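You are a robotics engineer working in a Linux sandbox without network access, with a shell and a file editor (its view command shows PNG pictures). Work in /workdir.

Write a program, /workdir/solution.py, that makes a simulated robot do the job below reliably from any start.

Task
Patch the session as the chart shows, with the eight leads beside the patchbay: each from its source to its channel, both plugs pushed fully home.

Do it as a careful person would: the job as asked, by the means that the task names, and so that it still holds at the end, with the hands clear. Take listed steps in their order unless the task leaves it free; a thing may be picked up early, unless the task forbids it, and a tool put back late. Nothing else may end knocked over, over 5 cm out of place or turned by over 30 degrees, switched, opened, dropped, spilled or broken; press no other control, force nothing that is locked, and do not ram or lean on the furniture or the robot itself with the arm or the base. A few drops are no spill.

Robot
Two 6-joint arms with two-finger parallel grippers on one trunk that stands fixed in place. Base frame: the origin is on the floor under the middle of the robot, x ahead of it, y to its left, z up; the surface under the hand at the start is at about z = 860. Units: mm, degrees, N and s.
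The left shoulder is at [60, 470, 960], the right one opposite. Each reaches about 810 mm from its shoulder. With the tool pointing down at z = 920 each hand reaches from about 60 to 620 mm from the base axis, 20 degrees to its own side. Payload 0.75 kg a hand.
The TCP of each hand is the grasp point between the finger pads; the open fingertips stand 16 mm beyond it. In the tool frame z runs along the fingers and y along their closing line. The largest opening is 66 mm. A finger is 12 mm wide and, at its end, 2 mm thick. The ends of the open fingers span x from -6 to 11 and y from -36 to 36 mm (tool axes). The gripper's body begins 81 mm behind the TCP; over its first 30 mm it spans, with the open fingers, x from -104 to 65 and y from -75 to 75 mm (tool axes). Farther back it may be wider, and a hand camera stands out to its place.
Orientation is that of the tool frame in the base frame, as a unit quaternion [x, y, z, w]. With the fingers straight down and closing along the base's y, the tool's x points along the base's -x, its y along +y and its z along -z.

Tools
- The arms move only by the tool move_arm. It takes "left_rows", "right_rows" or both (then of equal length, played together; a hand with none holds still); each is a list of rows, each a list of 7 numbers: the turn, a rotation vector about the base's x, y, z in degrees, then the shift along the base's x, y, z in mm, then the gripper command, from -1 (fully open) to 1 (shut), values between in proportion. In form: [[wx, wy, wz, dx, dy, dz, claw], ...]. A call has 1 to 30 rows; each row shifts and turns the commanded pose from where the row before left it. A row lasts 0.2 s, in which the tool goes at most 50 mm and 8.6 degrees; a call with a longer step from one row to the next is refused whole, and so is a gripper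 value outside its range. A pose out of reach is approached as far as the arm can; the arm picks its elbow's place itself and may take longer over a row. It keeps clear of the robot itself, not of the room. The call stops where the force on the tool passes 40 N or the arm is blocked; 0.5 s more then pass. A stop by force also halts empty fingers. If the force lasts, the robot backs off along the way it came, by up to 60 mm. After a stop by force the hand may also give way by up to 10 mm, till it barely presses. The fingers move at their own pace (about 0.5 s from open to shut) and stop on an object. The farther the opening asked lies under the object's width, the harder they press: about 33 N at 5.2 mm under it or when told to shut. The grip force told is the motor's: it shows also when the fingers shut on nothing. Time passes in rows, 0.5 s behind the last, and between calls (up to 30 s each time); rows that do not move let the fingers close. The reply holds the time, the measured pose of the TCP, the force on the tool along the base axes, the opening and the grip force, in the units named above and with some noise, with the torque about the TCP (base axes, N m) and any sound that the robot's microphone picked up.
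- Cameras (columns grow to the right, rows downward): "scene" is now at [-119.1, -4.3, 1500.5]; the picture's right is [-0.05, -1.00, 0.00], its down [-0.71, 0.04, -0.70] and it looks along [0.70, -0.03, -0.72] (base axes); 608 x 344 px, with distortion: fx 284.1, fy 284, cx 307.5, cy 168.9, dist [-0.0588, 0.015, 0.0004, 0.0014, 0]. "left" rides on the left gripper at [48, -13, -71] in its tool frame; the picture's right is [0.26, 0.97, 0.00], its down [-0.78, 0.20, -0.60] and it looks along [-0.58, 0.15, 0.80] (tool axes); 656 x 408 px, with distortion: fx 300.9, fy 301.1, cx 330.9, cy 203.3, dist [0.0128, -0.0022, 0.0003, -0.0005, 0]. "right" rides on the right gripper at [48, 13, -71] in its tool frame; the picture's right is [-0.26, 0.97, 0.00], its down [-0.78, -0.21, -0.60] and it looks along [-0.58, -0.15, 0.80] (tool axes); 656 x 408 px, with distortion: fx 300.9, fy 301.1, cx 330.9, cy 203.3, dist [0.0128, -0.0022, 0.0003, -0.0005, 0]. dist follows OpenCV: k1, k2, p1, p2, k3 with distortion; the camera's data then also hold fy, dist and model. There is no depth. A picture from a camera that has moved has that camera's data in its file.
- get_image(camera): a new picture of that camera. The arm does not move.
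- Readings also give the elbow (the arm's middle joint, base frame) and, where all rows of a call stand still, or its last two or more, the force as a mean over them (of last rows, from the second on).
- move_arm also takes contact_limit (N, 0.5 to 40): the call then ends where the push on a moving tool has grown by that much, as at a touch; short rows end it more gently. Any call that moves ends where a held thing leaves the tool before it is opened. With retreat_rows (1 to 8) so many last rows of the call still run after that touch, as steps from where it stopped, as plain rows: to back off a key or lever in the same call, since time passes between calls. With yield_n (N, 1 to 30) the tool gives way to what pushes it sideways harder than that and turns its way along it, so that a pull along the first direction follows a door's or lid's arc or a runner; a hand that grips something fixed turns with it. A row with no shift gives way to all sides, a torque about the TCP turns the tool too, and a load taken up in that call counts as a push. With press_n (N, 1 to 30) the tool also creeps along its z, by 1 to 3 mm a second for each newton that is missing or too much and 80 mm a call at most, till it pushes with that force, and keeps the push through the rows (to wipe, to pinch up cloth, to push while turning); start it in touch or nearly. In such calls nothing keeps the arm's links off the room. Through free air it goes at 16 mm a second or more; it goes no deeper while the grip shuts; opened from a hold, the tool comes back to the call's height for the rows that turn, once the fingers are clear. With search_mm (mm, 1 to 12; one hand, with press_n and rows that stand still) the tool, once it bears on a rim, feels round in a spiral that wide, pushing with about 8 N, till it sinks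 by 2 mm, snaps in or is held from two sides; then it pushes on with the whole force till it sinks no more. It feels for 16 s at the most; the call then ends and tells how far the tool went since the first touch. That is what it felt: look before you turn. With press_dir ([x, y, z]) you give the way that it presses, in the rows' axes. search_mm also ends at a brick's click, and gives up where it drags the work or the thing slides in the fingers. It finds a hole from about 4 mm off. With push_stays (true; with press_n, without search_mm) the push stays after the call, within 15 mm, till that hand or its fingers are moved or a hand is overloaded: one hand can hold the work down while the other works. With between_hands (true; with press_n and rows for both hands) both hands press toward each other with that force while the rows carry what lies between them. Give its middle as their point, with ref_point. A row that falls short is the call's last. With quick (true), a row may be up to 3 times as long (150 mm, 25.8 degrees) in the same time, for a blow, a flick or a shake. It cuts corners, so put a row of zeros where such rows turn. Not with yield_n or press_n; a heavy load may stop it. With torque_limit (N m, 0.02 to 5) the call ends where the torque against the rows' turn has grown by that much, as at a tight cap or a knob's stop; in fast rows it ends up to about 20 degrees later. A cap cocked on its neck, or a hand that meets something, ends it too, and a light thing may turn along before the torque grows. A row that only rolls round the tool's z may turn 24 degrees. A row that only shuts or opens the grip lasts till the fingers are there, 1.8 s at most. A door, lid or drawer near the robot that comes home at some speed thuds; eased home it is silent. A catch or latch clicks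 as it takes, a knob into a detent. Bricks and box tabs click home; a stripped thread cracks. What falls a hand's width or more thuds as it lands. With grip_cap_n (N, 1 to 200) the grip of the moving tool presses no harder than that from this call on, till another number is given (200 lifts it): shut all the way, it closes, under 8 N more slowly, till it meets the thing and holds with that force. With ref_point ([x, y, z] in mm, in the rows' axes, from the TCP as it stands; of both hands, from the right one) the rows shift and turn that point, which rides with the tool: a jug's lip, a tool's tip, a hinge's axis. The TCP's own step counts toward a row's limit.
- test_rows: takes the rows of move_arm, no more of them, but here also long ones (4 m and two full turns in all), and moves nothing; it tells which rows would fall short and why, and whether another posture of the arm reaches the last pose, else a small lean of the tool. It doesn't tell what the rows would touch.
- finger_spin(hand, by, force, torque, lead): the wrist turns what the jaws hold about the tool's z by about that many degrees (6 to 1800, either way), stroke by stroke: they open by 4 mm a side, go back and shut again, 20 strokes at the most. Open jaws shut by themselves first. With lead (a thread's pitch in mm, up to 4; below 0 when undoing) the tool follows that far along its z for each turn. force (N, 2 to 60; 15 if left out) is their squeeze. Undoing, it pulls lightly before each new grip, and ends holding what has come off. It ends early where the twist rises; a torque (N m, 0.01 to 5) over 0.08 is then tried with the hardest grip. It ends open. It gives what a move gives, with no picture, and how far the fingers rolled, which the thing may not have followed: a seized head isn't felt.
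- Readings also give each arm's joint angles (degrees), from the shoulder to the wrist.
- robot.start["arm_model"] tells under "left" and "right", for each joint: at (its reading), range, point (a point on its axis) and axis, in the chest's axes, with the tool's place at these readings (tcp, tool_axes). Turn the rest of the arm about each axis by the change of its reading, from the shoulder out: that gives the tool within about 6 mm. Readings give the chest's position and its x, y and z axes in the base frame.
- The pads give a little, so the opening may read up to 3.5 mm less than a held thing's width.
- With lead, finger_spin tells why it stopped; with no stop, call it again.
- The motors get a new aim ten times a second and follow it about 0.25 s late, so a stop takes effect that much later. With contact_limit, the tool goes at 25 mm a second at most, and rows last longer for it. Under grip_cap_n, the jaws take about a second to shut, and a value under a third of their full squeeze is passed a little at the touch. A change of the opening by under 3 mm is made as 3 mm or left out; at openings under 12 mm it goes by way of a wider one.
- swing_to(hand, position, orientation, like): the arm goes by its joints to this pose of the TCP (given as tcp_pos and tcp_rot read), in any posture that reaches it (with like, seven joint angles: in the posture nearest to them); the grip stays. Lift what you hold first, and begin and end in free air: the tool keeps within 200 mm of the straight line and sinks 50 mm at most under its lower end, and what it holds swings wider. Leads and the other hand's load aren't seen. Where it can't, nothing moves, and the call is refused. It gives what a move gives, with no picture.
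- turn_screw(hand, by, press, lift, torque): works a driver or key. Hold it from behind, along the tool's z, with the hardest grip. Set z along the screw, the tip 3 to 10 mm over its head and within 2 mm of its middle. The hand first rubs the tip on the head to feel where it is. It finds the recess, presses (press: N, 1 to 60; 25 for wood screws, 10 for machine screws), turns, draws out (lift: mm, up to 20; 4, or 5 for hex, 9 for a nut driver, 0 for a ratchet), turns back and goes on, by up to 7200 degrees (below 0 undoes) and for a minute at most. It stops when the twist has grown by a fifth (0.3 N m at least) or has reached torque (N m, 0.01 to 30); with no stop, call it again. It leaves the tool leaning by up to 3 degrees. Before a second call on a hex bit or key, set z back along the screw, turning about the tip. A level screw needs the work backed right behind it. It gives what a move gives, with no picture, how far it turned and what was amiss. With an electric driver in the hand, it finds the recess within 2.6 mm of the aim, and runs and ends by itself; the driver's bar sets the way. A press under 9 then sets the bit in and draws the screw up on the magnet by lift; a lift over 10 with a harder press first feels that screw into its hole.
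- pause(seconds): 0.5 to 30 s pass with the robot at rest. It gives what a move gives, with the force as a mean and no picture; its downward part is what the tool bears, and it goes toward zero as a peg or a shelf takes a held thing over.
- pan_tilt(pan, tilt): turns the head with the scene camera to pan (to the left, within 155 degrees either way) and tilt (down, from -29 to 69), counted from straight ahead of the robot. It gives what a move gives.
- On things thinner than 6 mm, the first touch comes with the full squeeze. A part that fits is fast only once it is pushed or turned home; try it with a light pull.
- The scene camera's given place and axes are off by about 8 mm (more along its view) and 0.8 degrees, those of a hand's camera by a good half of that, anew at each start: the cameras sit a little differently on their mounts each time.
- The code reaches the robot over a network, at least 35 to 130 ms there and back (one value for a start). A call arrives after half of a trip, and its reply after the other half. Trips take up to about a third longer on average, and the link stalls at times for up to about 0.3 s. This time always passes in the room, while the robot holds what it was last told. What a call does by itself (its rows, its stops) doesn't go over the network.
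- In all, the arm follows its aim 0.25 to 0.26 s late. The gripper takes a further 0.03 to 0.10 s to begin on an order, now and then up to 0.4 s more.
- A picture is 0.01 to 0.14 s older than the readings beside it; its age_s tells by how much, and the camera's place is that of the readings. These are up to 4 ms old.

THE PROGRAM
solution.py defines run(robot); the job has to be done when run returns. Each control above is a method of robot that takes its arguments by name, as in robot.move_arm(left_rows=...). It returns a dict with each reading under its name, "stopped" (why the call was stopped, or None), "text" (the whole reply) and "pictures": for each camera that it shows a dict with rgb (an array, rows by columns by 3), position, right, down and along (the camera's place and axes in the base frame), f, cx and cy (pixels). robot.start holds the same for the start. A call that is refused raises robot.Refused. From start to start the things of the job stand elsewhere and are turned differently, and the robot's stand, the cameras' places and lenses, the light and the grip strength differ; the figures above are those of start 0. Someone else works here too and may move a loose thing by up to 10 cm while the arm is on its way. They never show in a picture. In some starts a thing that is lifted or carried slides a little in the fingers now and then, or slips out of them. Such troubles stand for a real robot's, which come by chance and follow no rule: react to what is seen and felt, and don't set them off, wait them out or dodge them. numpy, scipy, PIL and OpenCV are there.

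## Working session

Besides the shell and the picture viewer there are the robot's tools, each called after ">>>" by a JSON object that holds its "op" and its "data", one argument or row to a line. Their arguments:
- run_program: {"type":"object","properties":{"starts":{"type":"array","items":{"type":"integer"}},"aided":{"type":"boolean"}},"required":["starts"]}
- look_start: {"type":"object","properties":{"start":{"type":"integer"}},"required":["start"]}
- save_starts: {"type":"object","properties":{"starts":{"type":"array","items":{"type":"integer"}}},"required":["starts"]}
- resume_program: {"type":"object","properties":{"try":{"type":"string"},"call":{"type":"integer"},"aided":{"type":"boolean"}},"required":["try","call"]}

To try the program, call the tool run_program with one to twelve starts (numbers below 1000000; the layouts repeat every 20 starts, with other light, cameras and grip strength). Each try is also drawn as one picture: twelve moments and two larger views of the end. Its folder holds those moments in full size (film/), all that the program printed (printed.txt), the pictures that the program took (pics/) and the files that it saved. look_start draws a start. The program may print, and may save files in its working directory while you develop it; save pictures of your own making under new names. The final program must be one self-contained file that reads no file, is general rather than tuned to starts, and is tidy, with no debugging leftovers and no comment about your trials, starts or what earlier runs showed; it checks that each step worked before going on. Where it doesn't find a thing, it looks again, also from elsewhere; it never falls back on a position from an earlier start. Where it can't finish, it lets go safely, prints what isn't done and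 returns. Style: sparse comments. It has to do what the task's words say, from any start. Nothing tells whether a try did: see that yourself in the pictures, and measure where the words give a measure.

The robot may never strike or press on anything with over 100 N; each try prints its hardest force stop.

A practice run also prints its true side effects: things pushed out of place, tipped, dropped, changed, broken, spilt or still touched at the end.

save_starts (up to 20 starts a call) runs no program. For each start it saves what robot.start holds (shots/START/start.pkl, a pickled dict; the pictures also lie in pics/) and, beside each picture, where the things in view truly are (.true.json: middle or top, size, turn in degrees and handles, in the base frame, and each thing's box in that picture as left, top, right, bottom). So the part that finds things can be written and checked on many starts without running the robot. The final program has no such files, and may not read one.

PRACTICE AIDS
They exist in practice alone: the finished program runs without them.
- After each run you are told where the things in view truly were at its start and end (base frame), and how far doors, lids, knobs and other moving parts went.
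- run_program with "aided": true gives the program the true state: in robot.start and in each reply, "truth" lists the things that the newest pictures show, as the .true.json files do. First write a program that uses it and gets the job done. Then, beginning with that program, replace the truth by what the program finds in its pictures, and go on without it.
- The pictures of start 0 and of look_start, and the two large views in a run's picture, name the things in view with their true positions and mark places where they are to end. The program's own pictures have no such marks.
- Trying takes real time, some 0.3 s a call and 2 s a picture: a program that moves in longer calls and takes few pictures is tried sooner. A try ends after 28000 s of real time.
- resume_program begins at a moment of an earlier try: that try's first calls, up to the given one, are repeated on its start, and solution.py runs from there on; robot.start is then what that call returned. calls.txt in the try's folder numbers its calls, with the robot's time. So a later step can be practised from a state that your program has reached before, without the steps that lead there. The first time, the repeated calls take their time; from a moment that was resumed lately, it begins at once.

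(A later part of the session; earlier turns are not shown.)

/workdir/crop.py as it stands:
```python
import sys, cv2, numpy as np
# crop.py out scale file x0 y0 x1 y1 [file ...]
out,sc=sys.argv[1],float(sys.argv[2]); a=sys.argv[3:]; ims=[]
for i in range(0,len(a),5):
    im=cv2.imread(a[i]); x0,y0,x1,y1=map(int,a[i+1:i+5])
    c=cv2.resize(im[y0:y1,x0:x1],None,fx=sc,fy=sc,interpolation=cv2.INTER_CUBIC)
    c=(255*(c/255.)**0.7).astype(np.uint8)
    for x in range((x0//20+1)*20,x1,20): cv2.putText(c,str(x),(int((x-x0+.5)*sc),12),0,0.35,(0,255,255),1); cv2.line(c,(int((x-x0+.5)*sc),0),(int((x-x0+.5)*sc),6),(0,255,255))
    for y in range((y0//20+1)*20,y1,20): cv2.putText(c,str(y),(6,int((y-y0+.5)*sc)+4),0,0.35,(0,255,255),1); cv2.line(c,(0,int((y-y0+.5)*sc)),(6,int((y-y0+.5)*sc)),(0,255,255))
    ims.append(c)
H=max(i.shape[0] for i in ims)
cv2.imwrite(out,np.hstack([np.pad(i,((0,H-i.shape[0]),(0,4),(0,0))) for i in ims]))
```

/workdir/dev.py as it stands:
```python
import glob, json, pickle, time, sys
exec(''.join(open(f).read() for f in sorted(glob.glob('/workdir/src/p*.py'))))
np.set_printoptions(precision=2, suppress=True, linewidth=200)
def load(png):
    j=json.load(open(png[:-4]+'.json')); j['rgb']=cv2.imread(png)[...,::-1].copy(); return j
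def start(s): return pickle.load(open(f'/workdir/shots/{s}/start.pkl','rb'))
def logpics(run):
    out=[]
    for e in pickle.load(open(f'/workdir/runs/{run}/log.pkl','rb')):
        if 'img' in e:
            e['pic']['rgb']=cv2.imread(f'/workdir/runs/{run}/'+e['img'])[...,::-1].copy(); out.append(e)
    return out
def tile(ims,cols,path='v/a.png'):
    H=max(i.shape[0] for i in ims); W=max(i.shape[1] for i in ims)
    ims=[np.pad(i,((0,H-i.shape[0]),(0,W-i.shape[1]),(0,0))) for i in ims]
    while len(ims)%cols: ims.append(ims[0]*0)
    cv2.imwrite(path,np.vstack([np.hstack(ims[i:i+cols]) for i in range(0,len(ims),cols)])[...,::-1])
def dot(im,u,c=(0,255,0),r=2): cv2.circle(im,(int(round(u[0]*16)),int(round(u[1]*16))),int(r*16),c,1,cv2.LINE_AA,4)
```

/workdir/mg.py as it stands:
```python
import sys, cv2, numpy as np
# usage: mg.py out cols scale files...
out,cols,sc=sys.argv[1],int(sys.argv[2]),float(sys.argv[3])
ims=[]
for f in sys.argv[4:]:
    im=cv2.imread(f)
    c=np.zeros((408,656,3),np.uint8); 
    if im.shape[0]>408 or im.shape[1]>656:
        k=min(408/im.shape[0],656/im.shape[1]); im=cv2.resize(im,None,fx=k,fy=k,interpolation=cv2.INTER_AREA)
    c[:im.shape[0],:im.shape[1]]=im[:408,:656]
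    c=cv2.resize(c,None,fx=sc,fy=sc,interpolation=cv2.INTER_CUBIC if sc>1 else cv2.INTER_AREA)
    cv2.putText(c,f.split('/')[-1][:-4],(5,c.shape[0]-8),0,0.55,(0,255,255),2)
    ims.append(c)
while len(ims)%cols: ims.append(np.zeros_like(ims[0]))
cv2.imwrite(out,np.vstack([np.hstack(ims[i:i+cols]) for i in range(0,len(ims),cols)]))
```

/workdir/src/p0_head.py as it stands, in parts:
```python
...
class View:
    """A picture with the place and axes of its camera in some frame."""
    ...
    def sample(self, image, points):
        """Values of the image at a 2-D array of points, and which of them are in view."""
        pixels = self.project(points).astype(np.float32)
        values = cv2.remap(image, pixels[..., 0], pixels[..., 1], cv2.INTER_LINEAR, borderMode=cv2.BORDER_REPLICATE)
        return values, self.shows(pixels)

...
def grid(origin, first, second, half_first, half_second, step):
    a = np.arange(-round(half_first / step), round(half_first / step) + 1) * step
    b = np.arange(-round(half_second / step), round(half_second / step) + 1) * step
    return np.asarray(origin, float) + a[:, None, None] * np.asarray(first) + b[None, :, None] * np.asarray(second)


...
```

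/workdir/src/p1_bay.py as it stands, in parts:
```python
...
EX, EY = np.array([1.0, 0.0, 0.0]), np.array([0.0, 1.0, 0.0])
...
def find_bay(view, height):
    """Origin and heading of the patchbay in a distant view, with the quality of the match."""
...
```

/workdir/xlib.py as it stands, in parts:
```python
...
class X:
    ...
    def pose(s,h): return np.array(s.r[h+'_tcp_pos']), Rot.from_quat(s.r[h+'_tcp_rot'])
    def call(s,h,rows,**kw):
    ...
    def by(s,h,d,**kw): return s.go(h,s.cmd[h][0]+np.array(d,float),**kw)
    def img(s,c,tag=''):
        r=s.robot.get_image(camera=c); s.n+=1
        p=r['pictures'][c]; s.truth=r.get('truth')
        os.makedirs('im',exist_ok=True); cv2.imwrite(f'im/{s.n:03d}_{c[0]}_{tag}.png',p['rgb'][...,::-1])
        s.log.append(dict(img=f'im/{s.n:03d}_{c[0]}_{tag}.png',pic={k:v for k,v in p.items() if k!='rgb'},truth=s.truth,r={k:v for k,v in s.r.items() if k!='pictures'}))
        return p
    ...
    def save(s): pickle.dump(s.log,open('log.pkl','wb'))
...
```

View /workdir/v/a.png

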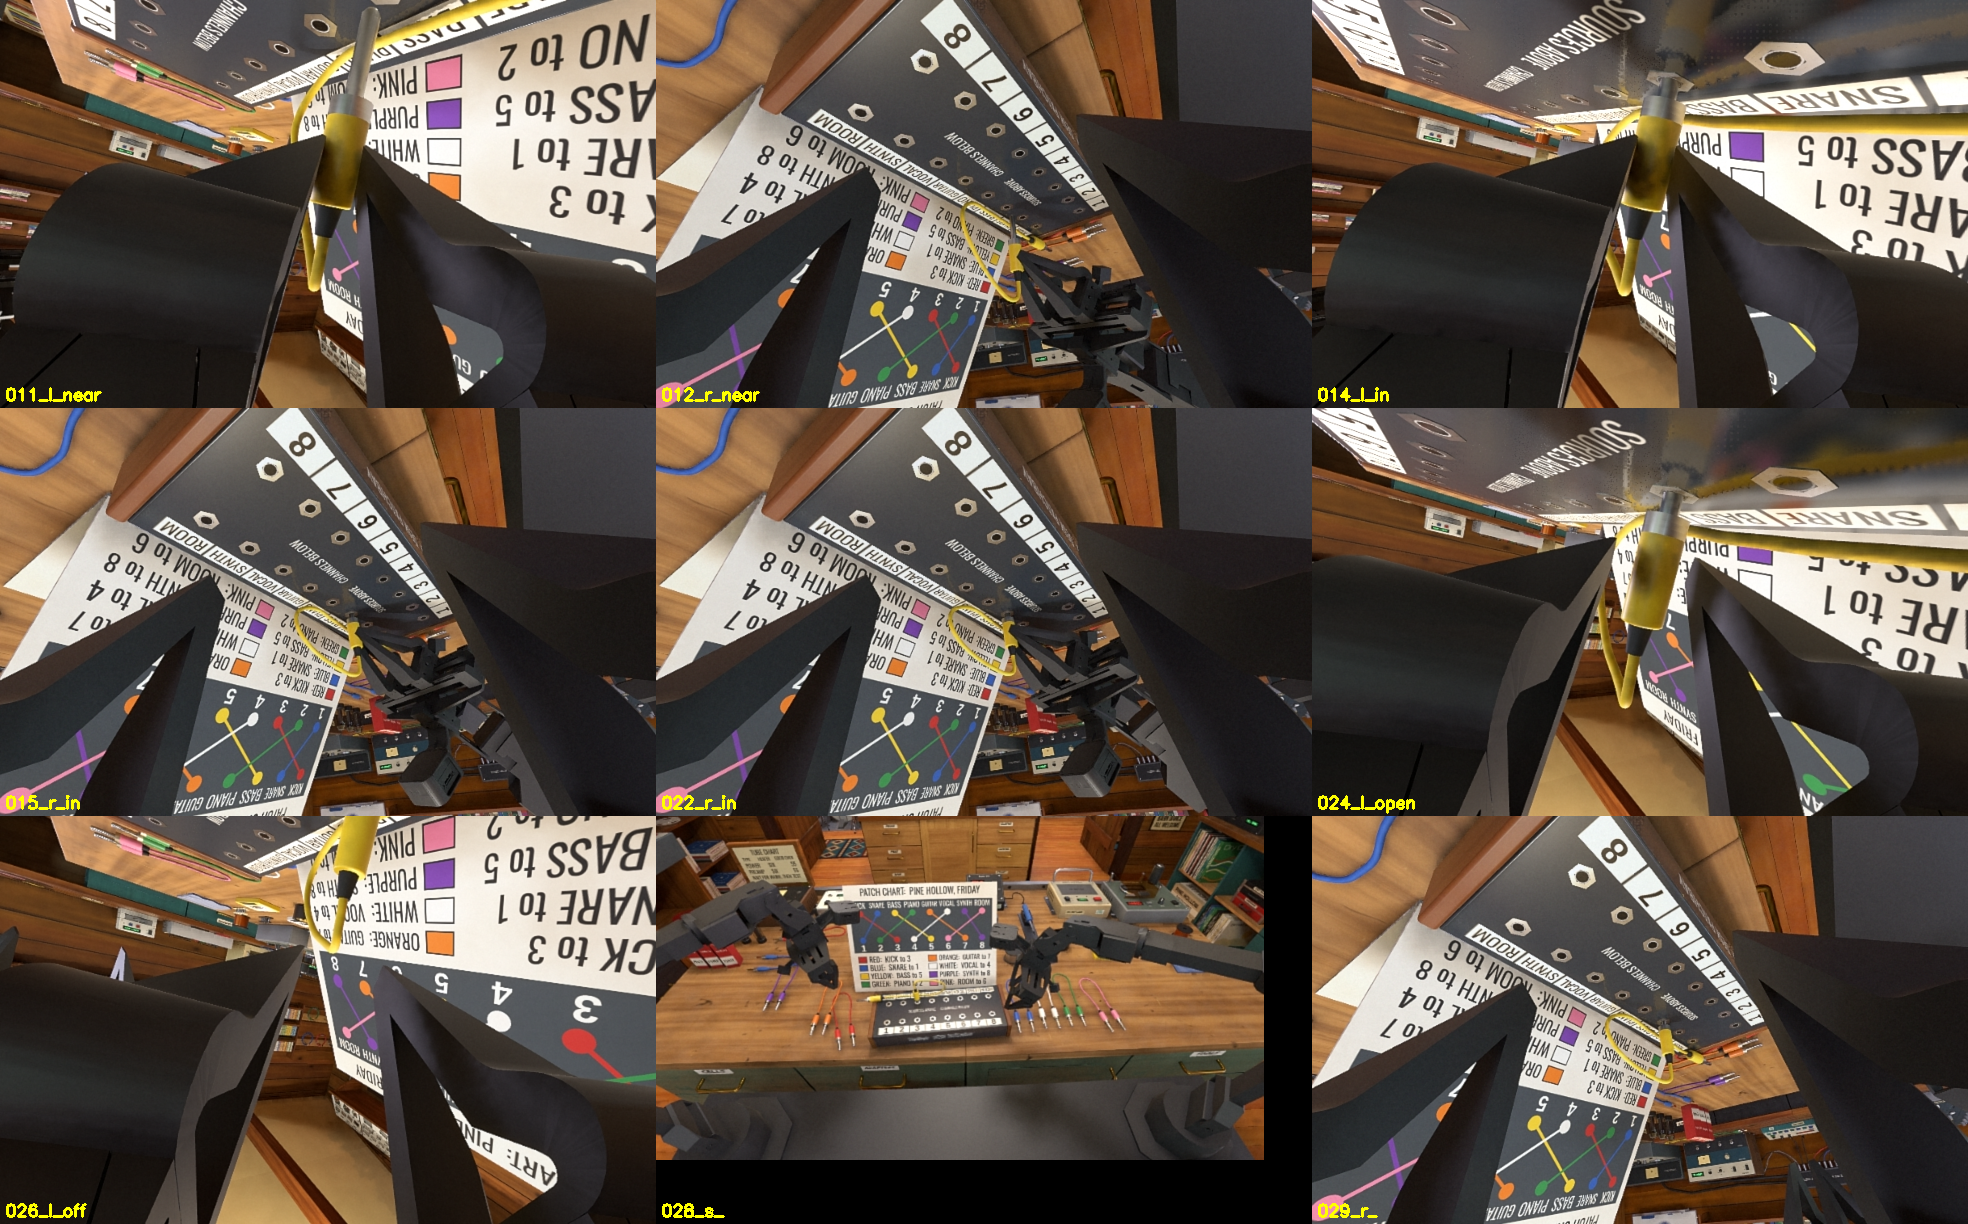

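View /workdir/v/b.png

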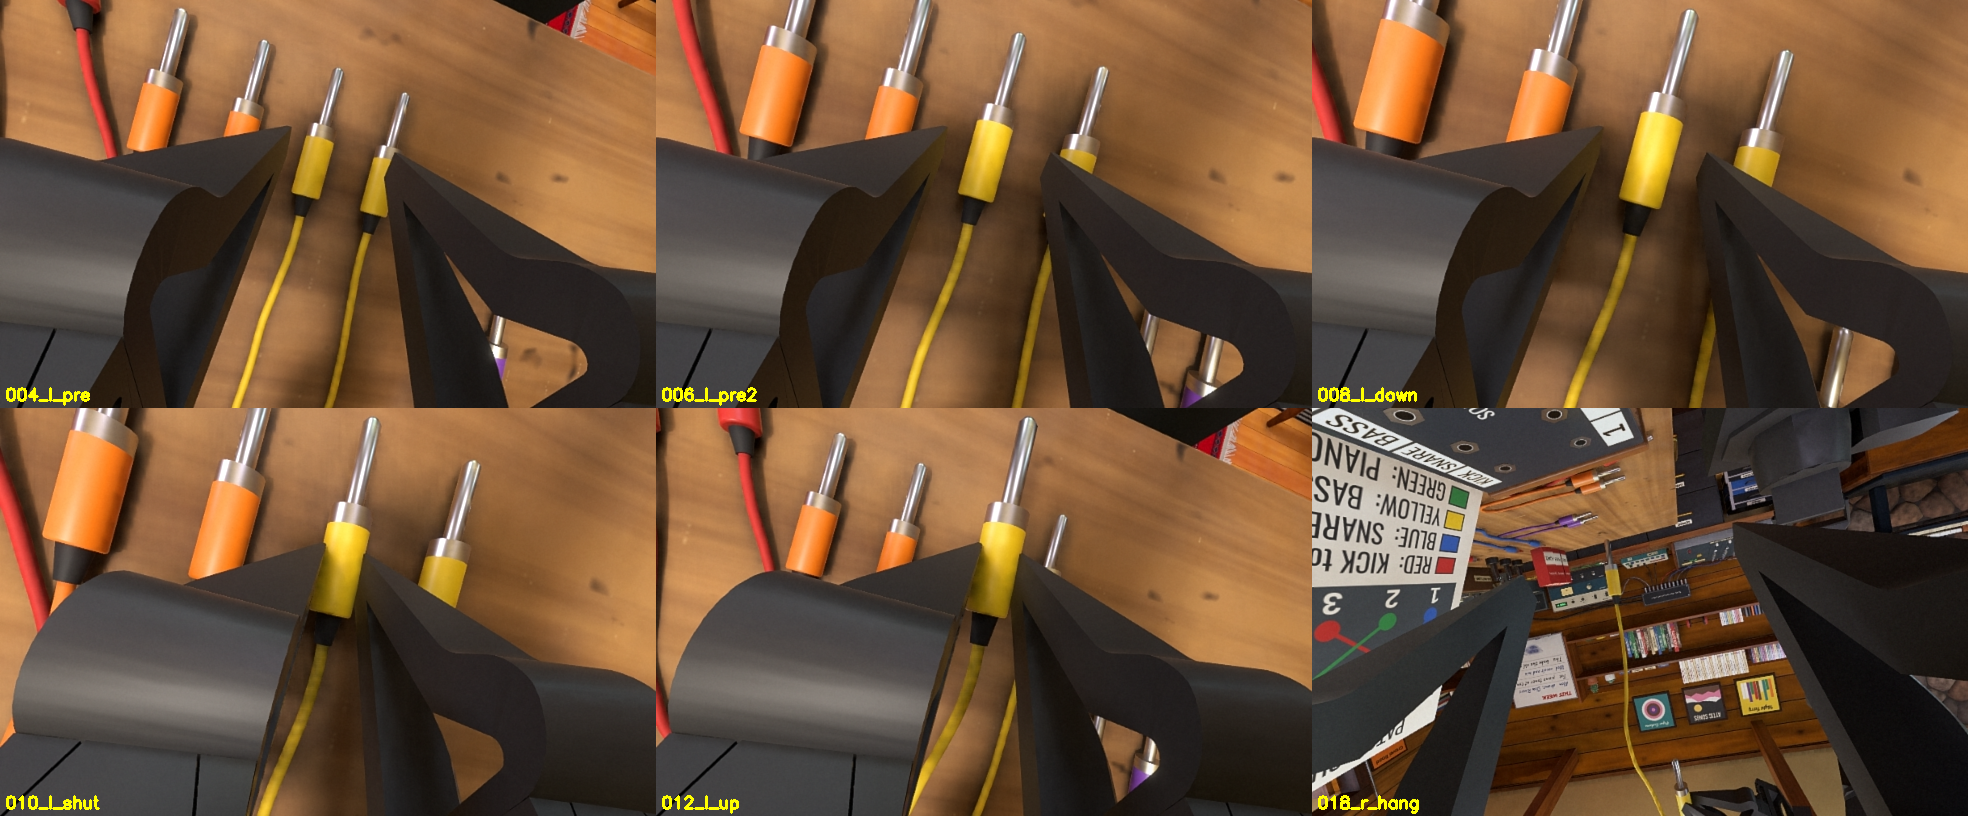

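```bash
cd /workdir; python kin.py | cut -c1-220; cat runs/005_start0/calls.txt | cut -c1-150 | tail -32
```

```text
r fkerr [-0.13 -0.03 -0.09] q [ 42. -22. 113.  16.  53. -24.] dq [ 0.6  -0.74  1.2  -1.2  -1.88  0.93] tau [-0.08  0.34  3.07 -0.34  1.68 -0.01] 
l fkerr [ 0.33  0.2  -0.29] q [  7.  -1. 104.   3.  96.   7.] dq [ 0.37  0.91  0.32 -0.75 -0.36  0.02] tau [ 0.14  0.94  0.72 -0.11 -0.08 -0.12] 
l fkerr [-0.29 -0.36 -0.03] q [ 6. 20. 95.  4. 99.  5.] dq [ 0.19  1.15 -1.29 -0.43  0.16 -0.09] tau [-0.17 -0.28 -2.66  0.13 -1.3  -0.09] 
l fkerr [-0.1   0.03 -0.56] q [ 6. 23. 98.  4. 94.  5.] dq [ 0.78  1.16 -0.44 -0.48 -0.13  0.15] tau [ 0.15  0.99  0.58  0.09 -0.4  -0.13] 
l fkerr [-0.28 -0.12 -0.09] q [ 6. 25. 99.  4. 91.  5.] dq [ 0.8   2.43  0.06 -0.57 -2.25  0.2 ] tau [-0.01 -0.21 -0.89  0.16 -0.29  0.09] S
l fkerr [ 0.22 -0.02  0.14] q [ 6. 25. 99.  4. 91.  5.] dq [-0.02  0.05 -0.04 -0.02 -0.12 -0.01] tau [ 0.06 -0.01 -1.02  0.18 -0.5   0.1 ] 
l fkerr [ 0.2  -0.15 -0.02] q [  6.  20.  95.   4. 101.   6.] dq [-0.01 -1.08 -0.39  0.08 -0.1   0.03] tau [ 0.15 -1.28 -0.29  0.24  0.82  0.11] 
l fkerr [-0.04 -0.26 -0.04] q [ 35. -20. 109. -11.  76.  36.] dq [ 0.11 -1.29  0.88 -0.52 -0.74  0.55] tau [-0.05  0.08  2.13  0.25  1.24  0.11] 
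l fkerr [-0.1   0.01 -0.24] q [ 71. -20.  90. -51.  87.  62.] dq [ 0.04 -0.8   0.05 -0.09 -0.34  0.84] tau [ 1.4  -0.28 -2.4  -0.52 -1.54  0.09] 
r fkerr [-0.04  0.2   0.14] q [ 57.  15.  98.  67.  32. -81.] dq [ 0.65 -0.1  -0.11  1.63 -1.65 -1.81] tau [-1.35  0.31 -2.66  0.45 -1.38 -0.01] 
r fkerr [ 0.21  0.27 -0.45] q [ 53.  -2. 102.   9.  56. -22.] dq [-0.64 -0.68  0.21 -0.16  0.15  0.29] tau [ 0.11 -1.46 -0.02  0.04  0.64  0.06] 
l fkerr [-0.2  -0.24 -0.09] q [ 31. -32. 110.  30.  55. -35.] dq [ 0.78  0.09  0.65 -0.78 -1.26 -0.41] tau [-0.57  0.98  1.22 -0.48  0.3  -0.07] 
l fkerr [ 0.25  0.02 -0.5 ] q [ 35. -22. 128.  46.  30. -55.] dq [ 1.21  0.47  0.31 -0.93 -1.9  -0.09] tau [ 0.16  1.83  2.02 -0.33  0.35 -0.05] 
l fkerr [-0.11 -0.14 -0.29] q [ 40.  -7. 127.  67.  19. -77.] dq [ 1.06  0.66 -1.01 -0.04 -1.7  -0.68] tau [-0.    0.6  -1.77  0.14 -0.59 -0.07] 
l fkerr [-0.07 -0.37 -0.61] q [ 41.   2. 121.  74.  17. -83.] dq [ 0.88  0.61 -1.06  0.41 -1.45 -1.33] tau [-0.21  1.42 -1.27  0.12 -0.59 -0.03] 
l fkerr [ 0.26 -0.11 -0.62] q [ 41.   2. 121.  74.  17. -83.] dq [ 0.86  0.51 -0.92  0.53 -1.44 -1.47] tau [ 0.15  1.42 -0.89  0.05 -0.41 -0.07] 
l fkerr [ 0.24 -0.23 -0.6 ] q [ 41.   2. 121.  74.  17. -84.] dq [ 0.87  0.27 -0.65  0.2  -1.49 -1.17] tau [-0.    1.15 -0.12 -0.03 -0.28 -0.04] 
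l fkerr [ 0.03 -0.1  -0.45] q [  42.    6.  127.  128.   16. -139.] dq [ -0.68  -5.11  -5.48 -43.28  -7.4   43.95] tau [ 0.55  0.31  0.54 -0.02  0.09  0.05] S
l fkerr [ 0.12 -0.23  0.09] q [  42.    7.  128.  137.   19. -148.] dq [ 0.07 -0.81 -1.03 -7.99 -3.18  8.33] tau [ 0.35  8.75  0.92 -0.01 -1.28  0.09] 
l fkerr [-0.48 -0.6   0.19] q [  42.    7.  128.  139.   21. -151.] dq [ 0.11 -1.18 -1.33 -9.48 -4.46  9.97] tau [-0.02 10.86  0.63  0.06 -1.79  0.06] 
l fkerr [-0.29 -0.38 -0.69] q [  42.    7.  128.  141.   22. -153.] dq [  0.07  -1.66  -1.64 -10.82  -5.98  11.62] tau [-0.29  0.19 -0.42  0.12 -0.15  0.08] S
l fkerr [ 0.19  0.45 -0.83] q [  42.    7.  128.  140.   22. -152.] dq [ 0.07 -0.02  0.15  1.85  0.17 -1.8 ] tau [-0.31 -0.98 -1.29  0.17  0.24  0.02] 
l fkerr [0.48 0.05 0.01] q [  40.   -7.  131.  109.   17. -121.] dq [-0.26 -0.6   0.68  0.75 -0.09 -0.99] tau [-0.51 -1.05  1.43 -0.07 -0.19  0.08] 
l fkerr [ 0.25 -0.11 -0.15] q [ 40. -12. 100.   4.  83. -20.] dq [ 0.55 -0.04  0.53 -0.34 -0.41  0.41] tau [ 0.41 -0.63 -3.    0.37 -1.64  0.12] 
23 21.3 s pause
24 21.4 s get_image
25 22.6 s pause
26 24.1 s move_arm
27 26.3 s move_arm
28 29.7 s move_arm
29 31.5 s move_arm
30 31.5 s get_image
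31 32.5 s move_arm
32 32.5 s get_image
33 33.3 s move_arm
34 33.4 s get_image
35 34.2 s move_arm
36 34.3 s get_image
37 34.4 s get_image
38 53.3 s move_arm
39 53.5 s get_image
40 53.6 s get_image
41 55.4 s move_arm
42 55.4 s get_image
43 57.2 s move_arm
44 57.3 s get_image
45 58.4 s move_arm
46 58.5 s get_image
47 58.6 s get_image
48 59.5 s move_arm
49 59.6 s get_image
50 60.8 s move_arm
51 60.9 s get_image
52 63.0 s move_arm
53 63.1 s get_image
54 63.2 s get_image
```

```bash
cd /workdir; python crop.py v/a.png 4 runs/005_start0/im/024_l_open.png 280 30 420 260 runs/004_start0/im/008_l_down.png 280 0 420 250
```

```text
(no output)
```

View /workdir/v/a.png

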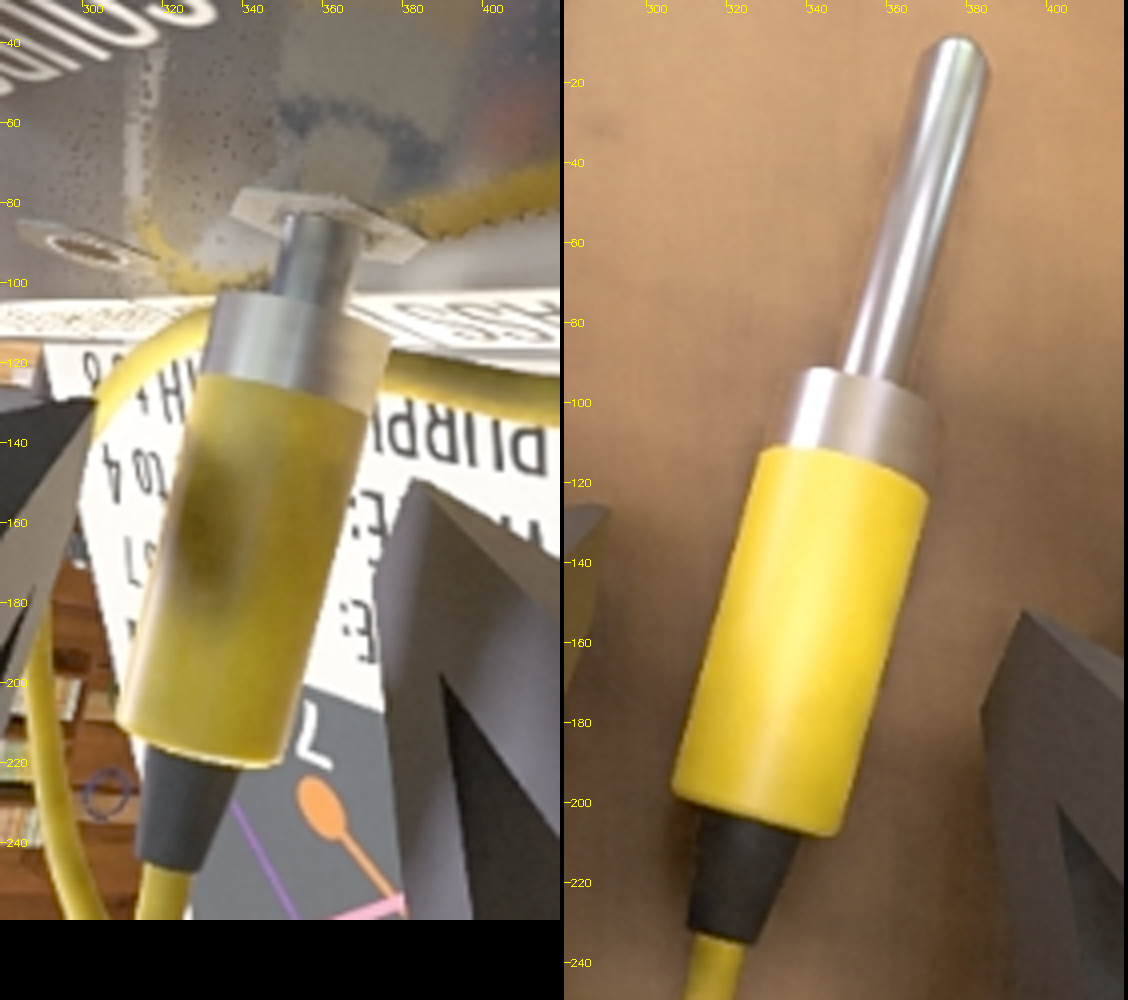

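```bash
cd /workdir; cat > e.py <<'EOF'
def run(robot):
    x=X(robot); L='left'
    def held(tag):
        x.img(L,tag)
        T=x.truth['things'] if isinstance(x.truth,dict) else x.truth
        b=[t for t in T if t['name']=='yellow patch plug' and t['tilt']<45]
        print('   held',[(t['centre'],t['tilt'],t['foot_top_z']) for t in b],'mean',x.r.get('left_mean force'),x.r['left_torque'],[l for l in x.r['text'].split('\n') if 'sound' in l or 'hear' in l])
        return b[0]['centre'][2] if b else 0
    try:
        x.r=robot.pause(seconds=0.5); x.cmd[L]=x.pose(L); x.g[L]=1
        z0=held('a')
        for f in (12,18,24,30):
            x.call(L,[[0,0,0,0,0,0,1]]*12,press_n=f,press_dir=[0,0,-1],yield_n=2); x.cmd[L]=x.pose(L)
            z=held('p%d'%f)
            if z<z0-4: break
        else:
            for k in range(10):
                F=np.array(x.r.get('left_mean force',x.r['left_contact_force']))
                d=np.r_[np.clip(F[:2]*0.5,-4,4),-np.clip((33-F[2])*0.5,0,5)]
                x.by(L,d,hold=3)
                z=held('m%d'%k)
                if z<z0-4 or x.r['stopped']: break
        x.call(L,[[0,0,0,0,0,0,1]]*4,yield_n=2); x.cmd[L]=x.pose(L); held('rel')
        for k in range(8):
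            x.by(L,[0,0,4],hold=3); z=held('up%d'%k)
            if z>z0+8: break
    finally: x.save()
EOF
cat src/p*.py xlib.py e.py > solution.py
```

```text
(no output)
```

>>> {"op": "resume_program", "data": {
  "try": "005_start0",
  "call": 40,
  "aided": true
}}

```text
start 0: the program ran to its end; ended at 74 s after 24 calls; force stops 0; side effects: patch yellow lead b is still touched; picture: runs/008_start0/film.png
truly, at the start (base frame, mm): red patch lead middle [408.0, 325.0, 863.0]; red patch plug middle [302.0, 308.0, 866.0], turned 110.0 degrees; red patch plug middle [313.0, 274.0, 866.0], turned 109.0 degrees; blue patch lead middle [445.0, -180.0, 863.0]; blue patch plug middle [339.0, -163.0, 866.0], turned 91.0 degrees; blue patch plug middle [340.0, -199.0, 866.0], turned 91.0 degrees; yellow patch lead middle [457.0, 444.0, 863.0]; yellow patch plug middle [351.0, 462.0, 866.0], turned 90.0 degrees; yellow patch plug middle [351.0, 426.0, 866.0], turned 90.0 degrees; green patch lead middle [457.0, -324.0, 863.0]; green patch plug middle [351.0, -306.0, 866.0], turned 90.0 degrees; green patch plug middle [351.0, -342.0, 866.0], turned 90.0 degrees; orange patch lead middle [457.0, 372.0, 865.0]; orange patch plug middle [351.0, 390.0, 866.0], turned 90.0 degrees; orange patch plug middle [351.0, 354.0, 866.0], turned 90.0 degrees; white patch lead middle [455.0, -253.0, 863.0]
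truly, at the end (base frame, mm): red patch lead middle [408.0, 325.0, 863.0]; red patch plug middle [302.0, 308.0, 866.0], turned 110.0 degrees; red patch plug middle [313.0, 274.0, 866.0], turned 109.0 degrees; blue patch lead middle [445.0, -180.0, 863.0]; blue patch plug middle [339.0, -163.0, 866.0], turned 91.0 degrees; blue patch plug middle [340.0, -199.0, 866.0], turned 91.0 degrees; yellow patch lead middle [398.0, 93.0, 937.0]; yellow patch plug middle [381.0, 104.0, 916.0], turned -36.0 degrees; green patch lead middle [457.0, -324.0, 863.0]; green patch plug middle [351.0, -306.0, 866.0], turned 90.0 degrees; green patch plug middle [351.0, -342.0, 866.0], turned 90.0 degrees; orange patch lead middle [457.0, 372.0, 865.0]; orange patch plug middle [350.0, 387.0, 867.0], turned 92.0 degrees; orange patch plug middle [351.0, 354.0, 866.0], turned 90.0 degrees; white patch lead middle [455.0, -253.0, 863.0]; white patch plug middle [348.0, -235.0, 866.0], turned 90.0 degrees
 [ 0.7 -0.7 -0.8] [-2.  -1.6 -0. ] F [-5.8, 7.0, 15.0] gap 11.5 32.8 t 57.7 None
   held [([383.0, 103.0, 923.0], 1, [887.0, 959.0])] mean [-4.71, 5.52, 11.67] [0.24, 0.01, 0.0] []
4 left at [381.9 117.2 936.2] err [ 0.   0.5 -7.8] [-1.2 -0.9 -0.1] F [-5.5, 5.9, 19.2] gap 11.9 33.2 t 60.7 None
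    {'heard': 'snap'}
   held [([383.0, 103.0, 916.0], 1, [880.0, 952.0])] mean [-5.1, 5.22, 17.04] [0.19, 0.02, 0.07] ['heard: snap']
6 left at [381.9 117.2 936.2] err [0. 0. 0.] [-0.2 -0.1  0. ] F [-5.1, 5.4, 18.3] gap 11.9 32.3 t 62.2 None
   held [([383.0, 103.0, 916.0], 1, [880.0, 952.0])] mean [-5.19, 5.65, 19.4] [0.23, -0.05, 0.06] []
8 left at [381.8 117.2 936.3] err [-0.1  0.  -3.9] [ 0.2  0.1 -0. ] F [-5.1, 3.8, 11.3] gap 11.9 32.8 t 63.6 None
   held [([383.0, 103.0, 916.0], 1, [880.0, 952.0])] mean [-4.94, 4.33, 11.73] [-0.34, -0.37, -0.1] []
10 left at [381.7 117.2 936.4] err [-0.2  0.  -7.8] [ 0.6  0.4 -0.1] F [-0.8, -0.8, 6.3] gap 11.9 33.5 t 65.0 None
   held [([383.0, 103.0, 916.0], 1, [880.0, 952.0])] mean [-1.06, 0.22, 6.39] [-0.38, -0.37, -0.11] []
12 left at [381.5 117.4 936.6] err [ -0.4   0.2 -11.6] [ 1.   0.8 -0.1] F [2.5, -2.7, 4.4] gap 11.9 32.6 t 66.5 None
   held [([383.0, 103.0, 916.0], 1, [880.0, 952.0])] mean [2.56, -3.74, 3.68] [-0.34, -0.35, -0.14] []
14 left at [381.3 117.9 936.7] err [ -0.6   0.7 -15.5] [ 1.4  1.1 -0.2] F [4.6, -5.5, -0.2] gap 11.9 32.9 t 67.9 None
   held [([383.0, 103.0, 916.0], 1, [880.0, 952.0])] mean [4.72, -5.98, -0.15] [-0.39, -0.4, -0.1] []
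16 left at [381.  118.  936.9] err [ -0.9   0.8 -19.3] [ 1.9  1.5 -0.2] F [9.1, -11.3, -4.2] gap 11.9 33.1 t 69.4 None
   held [([382.0, 103.0, 916.0], 1, [880.0, 952.0])] mean [9.36, -10.46, -4.18] [-0.28, -0.4, -0.06] []
18 left at [380.8 118.  937. ] err [ -1.1   0.8 -23.2] [ 2.2  1.7 -0.2] F [11.9, -12.9, -7.5] gap 11.9 32.8 t 70.8 None
   TEXT ['clock: 70.8', "left joints allow a turn about the tool's z of: [30.0, -320.0]"]
   held [([382.0, 103.0, 916.0], 1, [880.0, 952.0])] mean [11.82, -14.12, -7.03] [-0.26, -0.4, 0.01] []
20 left at [380.4 118.1 937.2] err [-0.4  0.1 -3.8] [ 0.4  0.3 -0.1] F [15.9, -18.4, -10.5] gap 11.9 33.1 t 72.3 None
   held [([382.0, 103.0, 916.0], 1, [880.0, 952.0])] mean [15.72, -17.52, -10.92] [-0.15, -0.49, -0.01] []
22 left at [379.5 118.4 937.4] err [-1.3  0.4 -7.6] [ 0.9  0.7 -0.1] F [15.5, -16.5, -12.8] gap 11.9 32.5 t 73.7 None
   held [([381.0, 104.0, 916.0], 1, [880.0, 952.0])] mean [16.09, -17.81, -12.6] [-0.17, -0.37, -0.02] []
```

```bash
cd /workdir; cat runs/008_start0/printed.txt | head -8 | cut -c1-250; python - <<'EOF'
import json
j=json.load(open('/workdir/shots/0/pics/000_scene.true.json'))
T=j['things'] if isinstance(j,dict) else j
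print(T[0]);print(T[1]); print([k for k in j] if isinstance(j,dict) else '')
EOF
python mg.py v/a.png 3 1 runs/007_start{1,16,8}/im/004_l_in.png runs/007_start{1,16,8}/im/005_r_in.png runs/007_start{7,14,19}/im/002_l_side.png
```

```text
   held [([383.0, 103.0, 923.0], 1, [887.0, 959.0])] mean [1.0, -0.22, 1.79] [0.25, -0.03, 0.02] []
2 left at [381.9 116.7 944. ] err [ 0.7 -0.7 -0.8] [-2.  -1.6 -0. ] F [-5.8, 7.0, 15.0] gap 11.5 32.8 t 57.7 None
   held [([383.0, 103.0, 923.0], 1, [887.0, 959.0])] mean [-4.71, 5.52, 11.67] [0.24, 0.01, 0.0] []
4 left at [381.9 117.2 936.2] err [ 0.   0.5 -7.8] [-1.2 -0.9 -0.1] F [-5.5, 5.9, 19.2] gap 11.9 33.2 t 60.7 None
    {'heard': 'snap'}
   held [([383.0, 103.0, 916.0], 1, [880.0, 952.0])] mean [-5.1, 5.22, 17.04] [0.19, 0.02, 0.07] ['heard: snap']
6 left at [381.9 117.2 936.2] err [0. 0. 0.] [-0.2 -0.1  0. ] F [-5.1, 5.4, 18.3] gap 11.9 32.3 t 62.2 None
   held [([383.0, 103.0, 916.0], 1, [880.0, 952.0])] mean [-5.19, 5.65, 19.4] [0.23, -0.05, 0.06] []
{'name': 'red patch lead', 'centre': [408.0, 325.0, 863.0], 'corners': [[336.0, 320.0, 866.0], [347.0, 285.0, 866.0], [464.0, 327.0, 862.0], [455.0, 356.0, 862.0]], 'top_z': 867.0, 'box': [176, 177, 196, 211]}
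{'name': 'red patch plug', 'centre': [302.0, 308.0, 866.0], 'size': [14.0, 14.0, 72.0], 'yaw': 110.0, 'tilt': 90, 'foot_top_z': [857.0, 876.0], 'box': [178, 211, 185, 235]}
['time_s', 'things']
```

View /workdir/v/a.png

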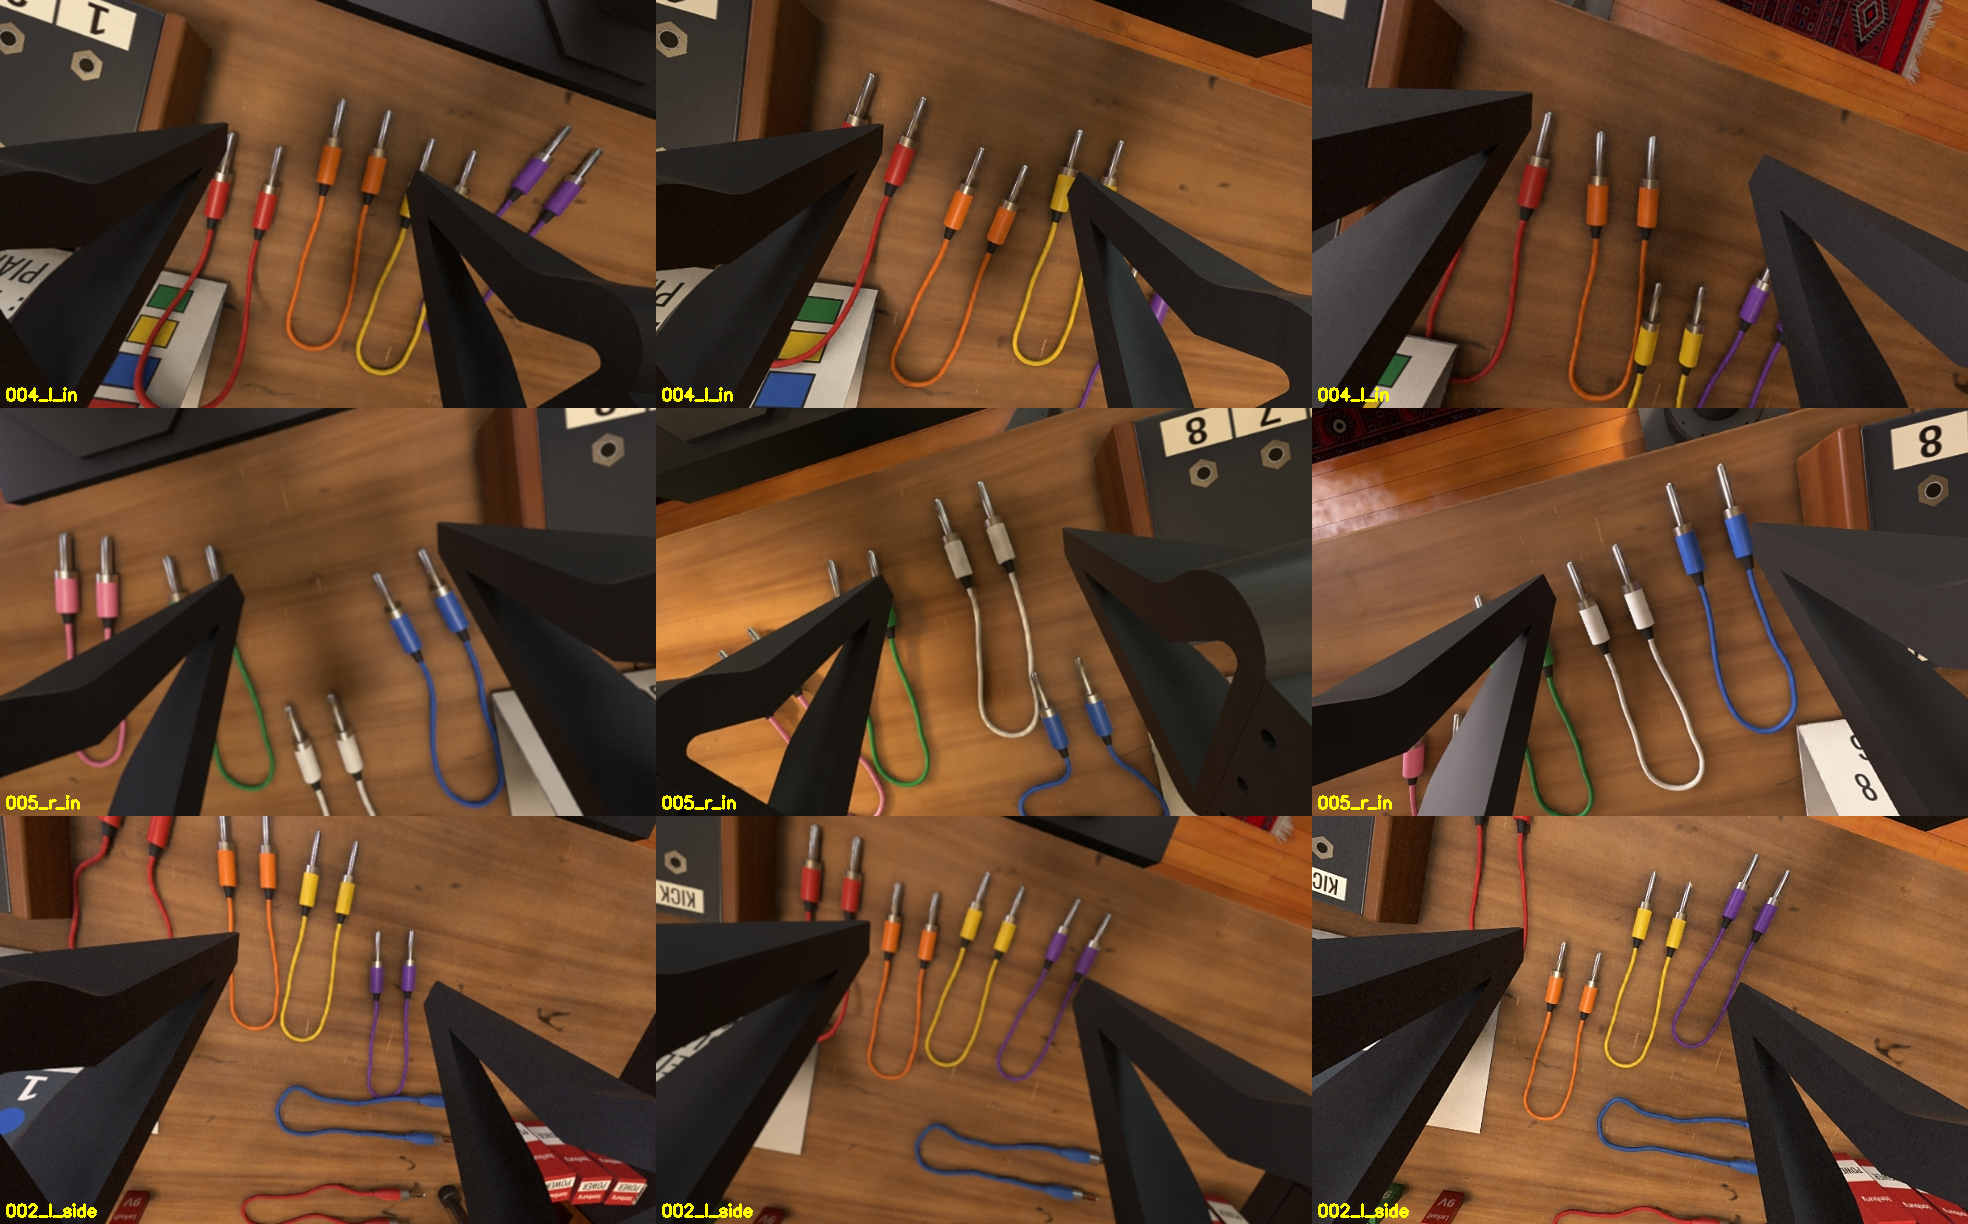

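```bash
cd /workdir; cat > t2.py <<'EOF'
from dev import *
import colorsys
NOM=dict(red=(200,40,35),orange=(225,110,35),yellow=(215,170,45),purple=(120,50,135),blue=(50,90,165),white=(200,180,155),green=(55,120,50),pink=(220,115,130))
def lc(rgb):
    l=np.log(rgb.astype(np.float32)+8); return np.stack([l[...,0]-l[...,1],l[...,2]-l[...,1]],-1),l.mean(-1)
out=[];crops=[]
for s in (1,3,4,6,7,8,9,14,16,17,18,19):
    for e in logpics(f'007_start{s}'):
        if '_s_' in e['img']: continue
        v=View(e['pic']); side=1 if '_l_' in e['img'] else -1
        o,yaw,q=find_bay(View(start(s)['pictures']['scene']),910) if e['img'].endswith('l_side.png') else (o,yaw,q)
        P=grid([o[0]+20,o[1]+side*370,866],EX,EY,130,190,1.0)
        im,ok=v.sample(v.rgb,P); c,L=lc(cv2.GaussianBlur(im,(0,0),1))
        w=ok&(c[...,0]>0.15)&(c[...,1]<-0.2)&(L>3.8); wood=np.median(c[w],0); wl=np.median(L[w])
        for name in (list(NOM)[:4] if side>0 else list(NOM)[4:]):
            ref=lc(np.array(NOM[name]))[0]-lc(np.array([150,97,55]))[0]
            m=((np.linalg.norm(c-wood-ref,axis=-1)<(0.2 if name=='white' else 0.33))&ok&(L>wl-0.55)).astype(np.uint8)
            m=cv2.morphologyEx(m,cv2.MORPH_OPEN,cv2.getStructuringElement(cv2.MORPH_ELLIPSE,(9,9)))
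            n,l,st,cen=cv2.connectedComponentsWithStats(m)
            for i in range(1,n):
                if 230<st[i,4]<520 and 22<st[i,3]<36:
                    k=cv2.erode((l==i).astype(np.uint8),np.ones((3,3)))>0
                    out.append((name,s,side,*np.median(c[k],0),np.median(L[k]),*wood,wl,*c[k].std(0)))
pickle.dump(out,open('col.pkl','wb'))
for name in NOM:
    a=np.array([o[3:] for o in out if o[0]==name]); d=a[:,:3]-a[:,3:6]
    print(name,len(a),'abs',a[:,:3].mean(0),a[:,:3].std(0),'rel',d.mean(0),d.std(0),d.min(0),d.max(0),'in',a[:,6:].mean(0))
a=np.array([o[3:] for o in out]); print('wood',a[:,3:6].mean(0),a[:,3:6].std(0),a[:,3:6].min(0),a[:,3:6].max(0))
im=np.full((800,900,3),255,np.uint8)
for o in out:
    dot(im,(300+o[3]*300,300-o[4]*300),NOM[o[0]]); dot(im,(300+o[6]*300,300-o[7]*300),(0,0,0),1)
im2=np.full((800,900,3),255,np.uint8)
for o in out: dot(im2,(300+(o[3]-o[6]+.41)*300,300-(o[4]-o[7]-.5)*300),NOM[o[0]])
tile([im,im2],2)
EOF
python t2.py
```

```text
Traceback (most recent call last):
  File "/workdir/t2.py", line 26, in <module>
    a=np.array([o[3:] for o in out if o[0]==name]); d=a[:,:3]-a[:,3:6]
                                                      ~^^^^^^
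IndexError: too many indices for array: array is 1-dimensional, but 2 were indexed
```

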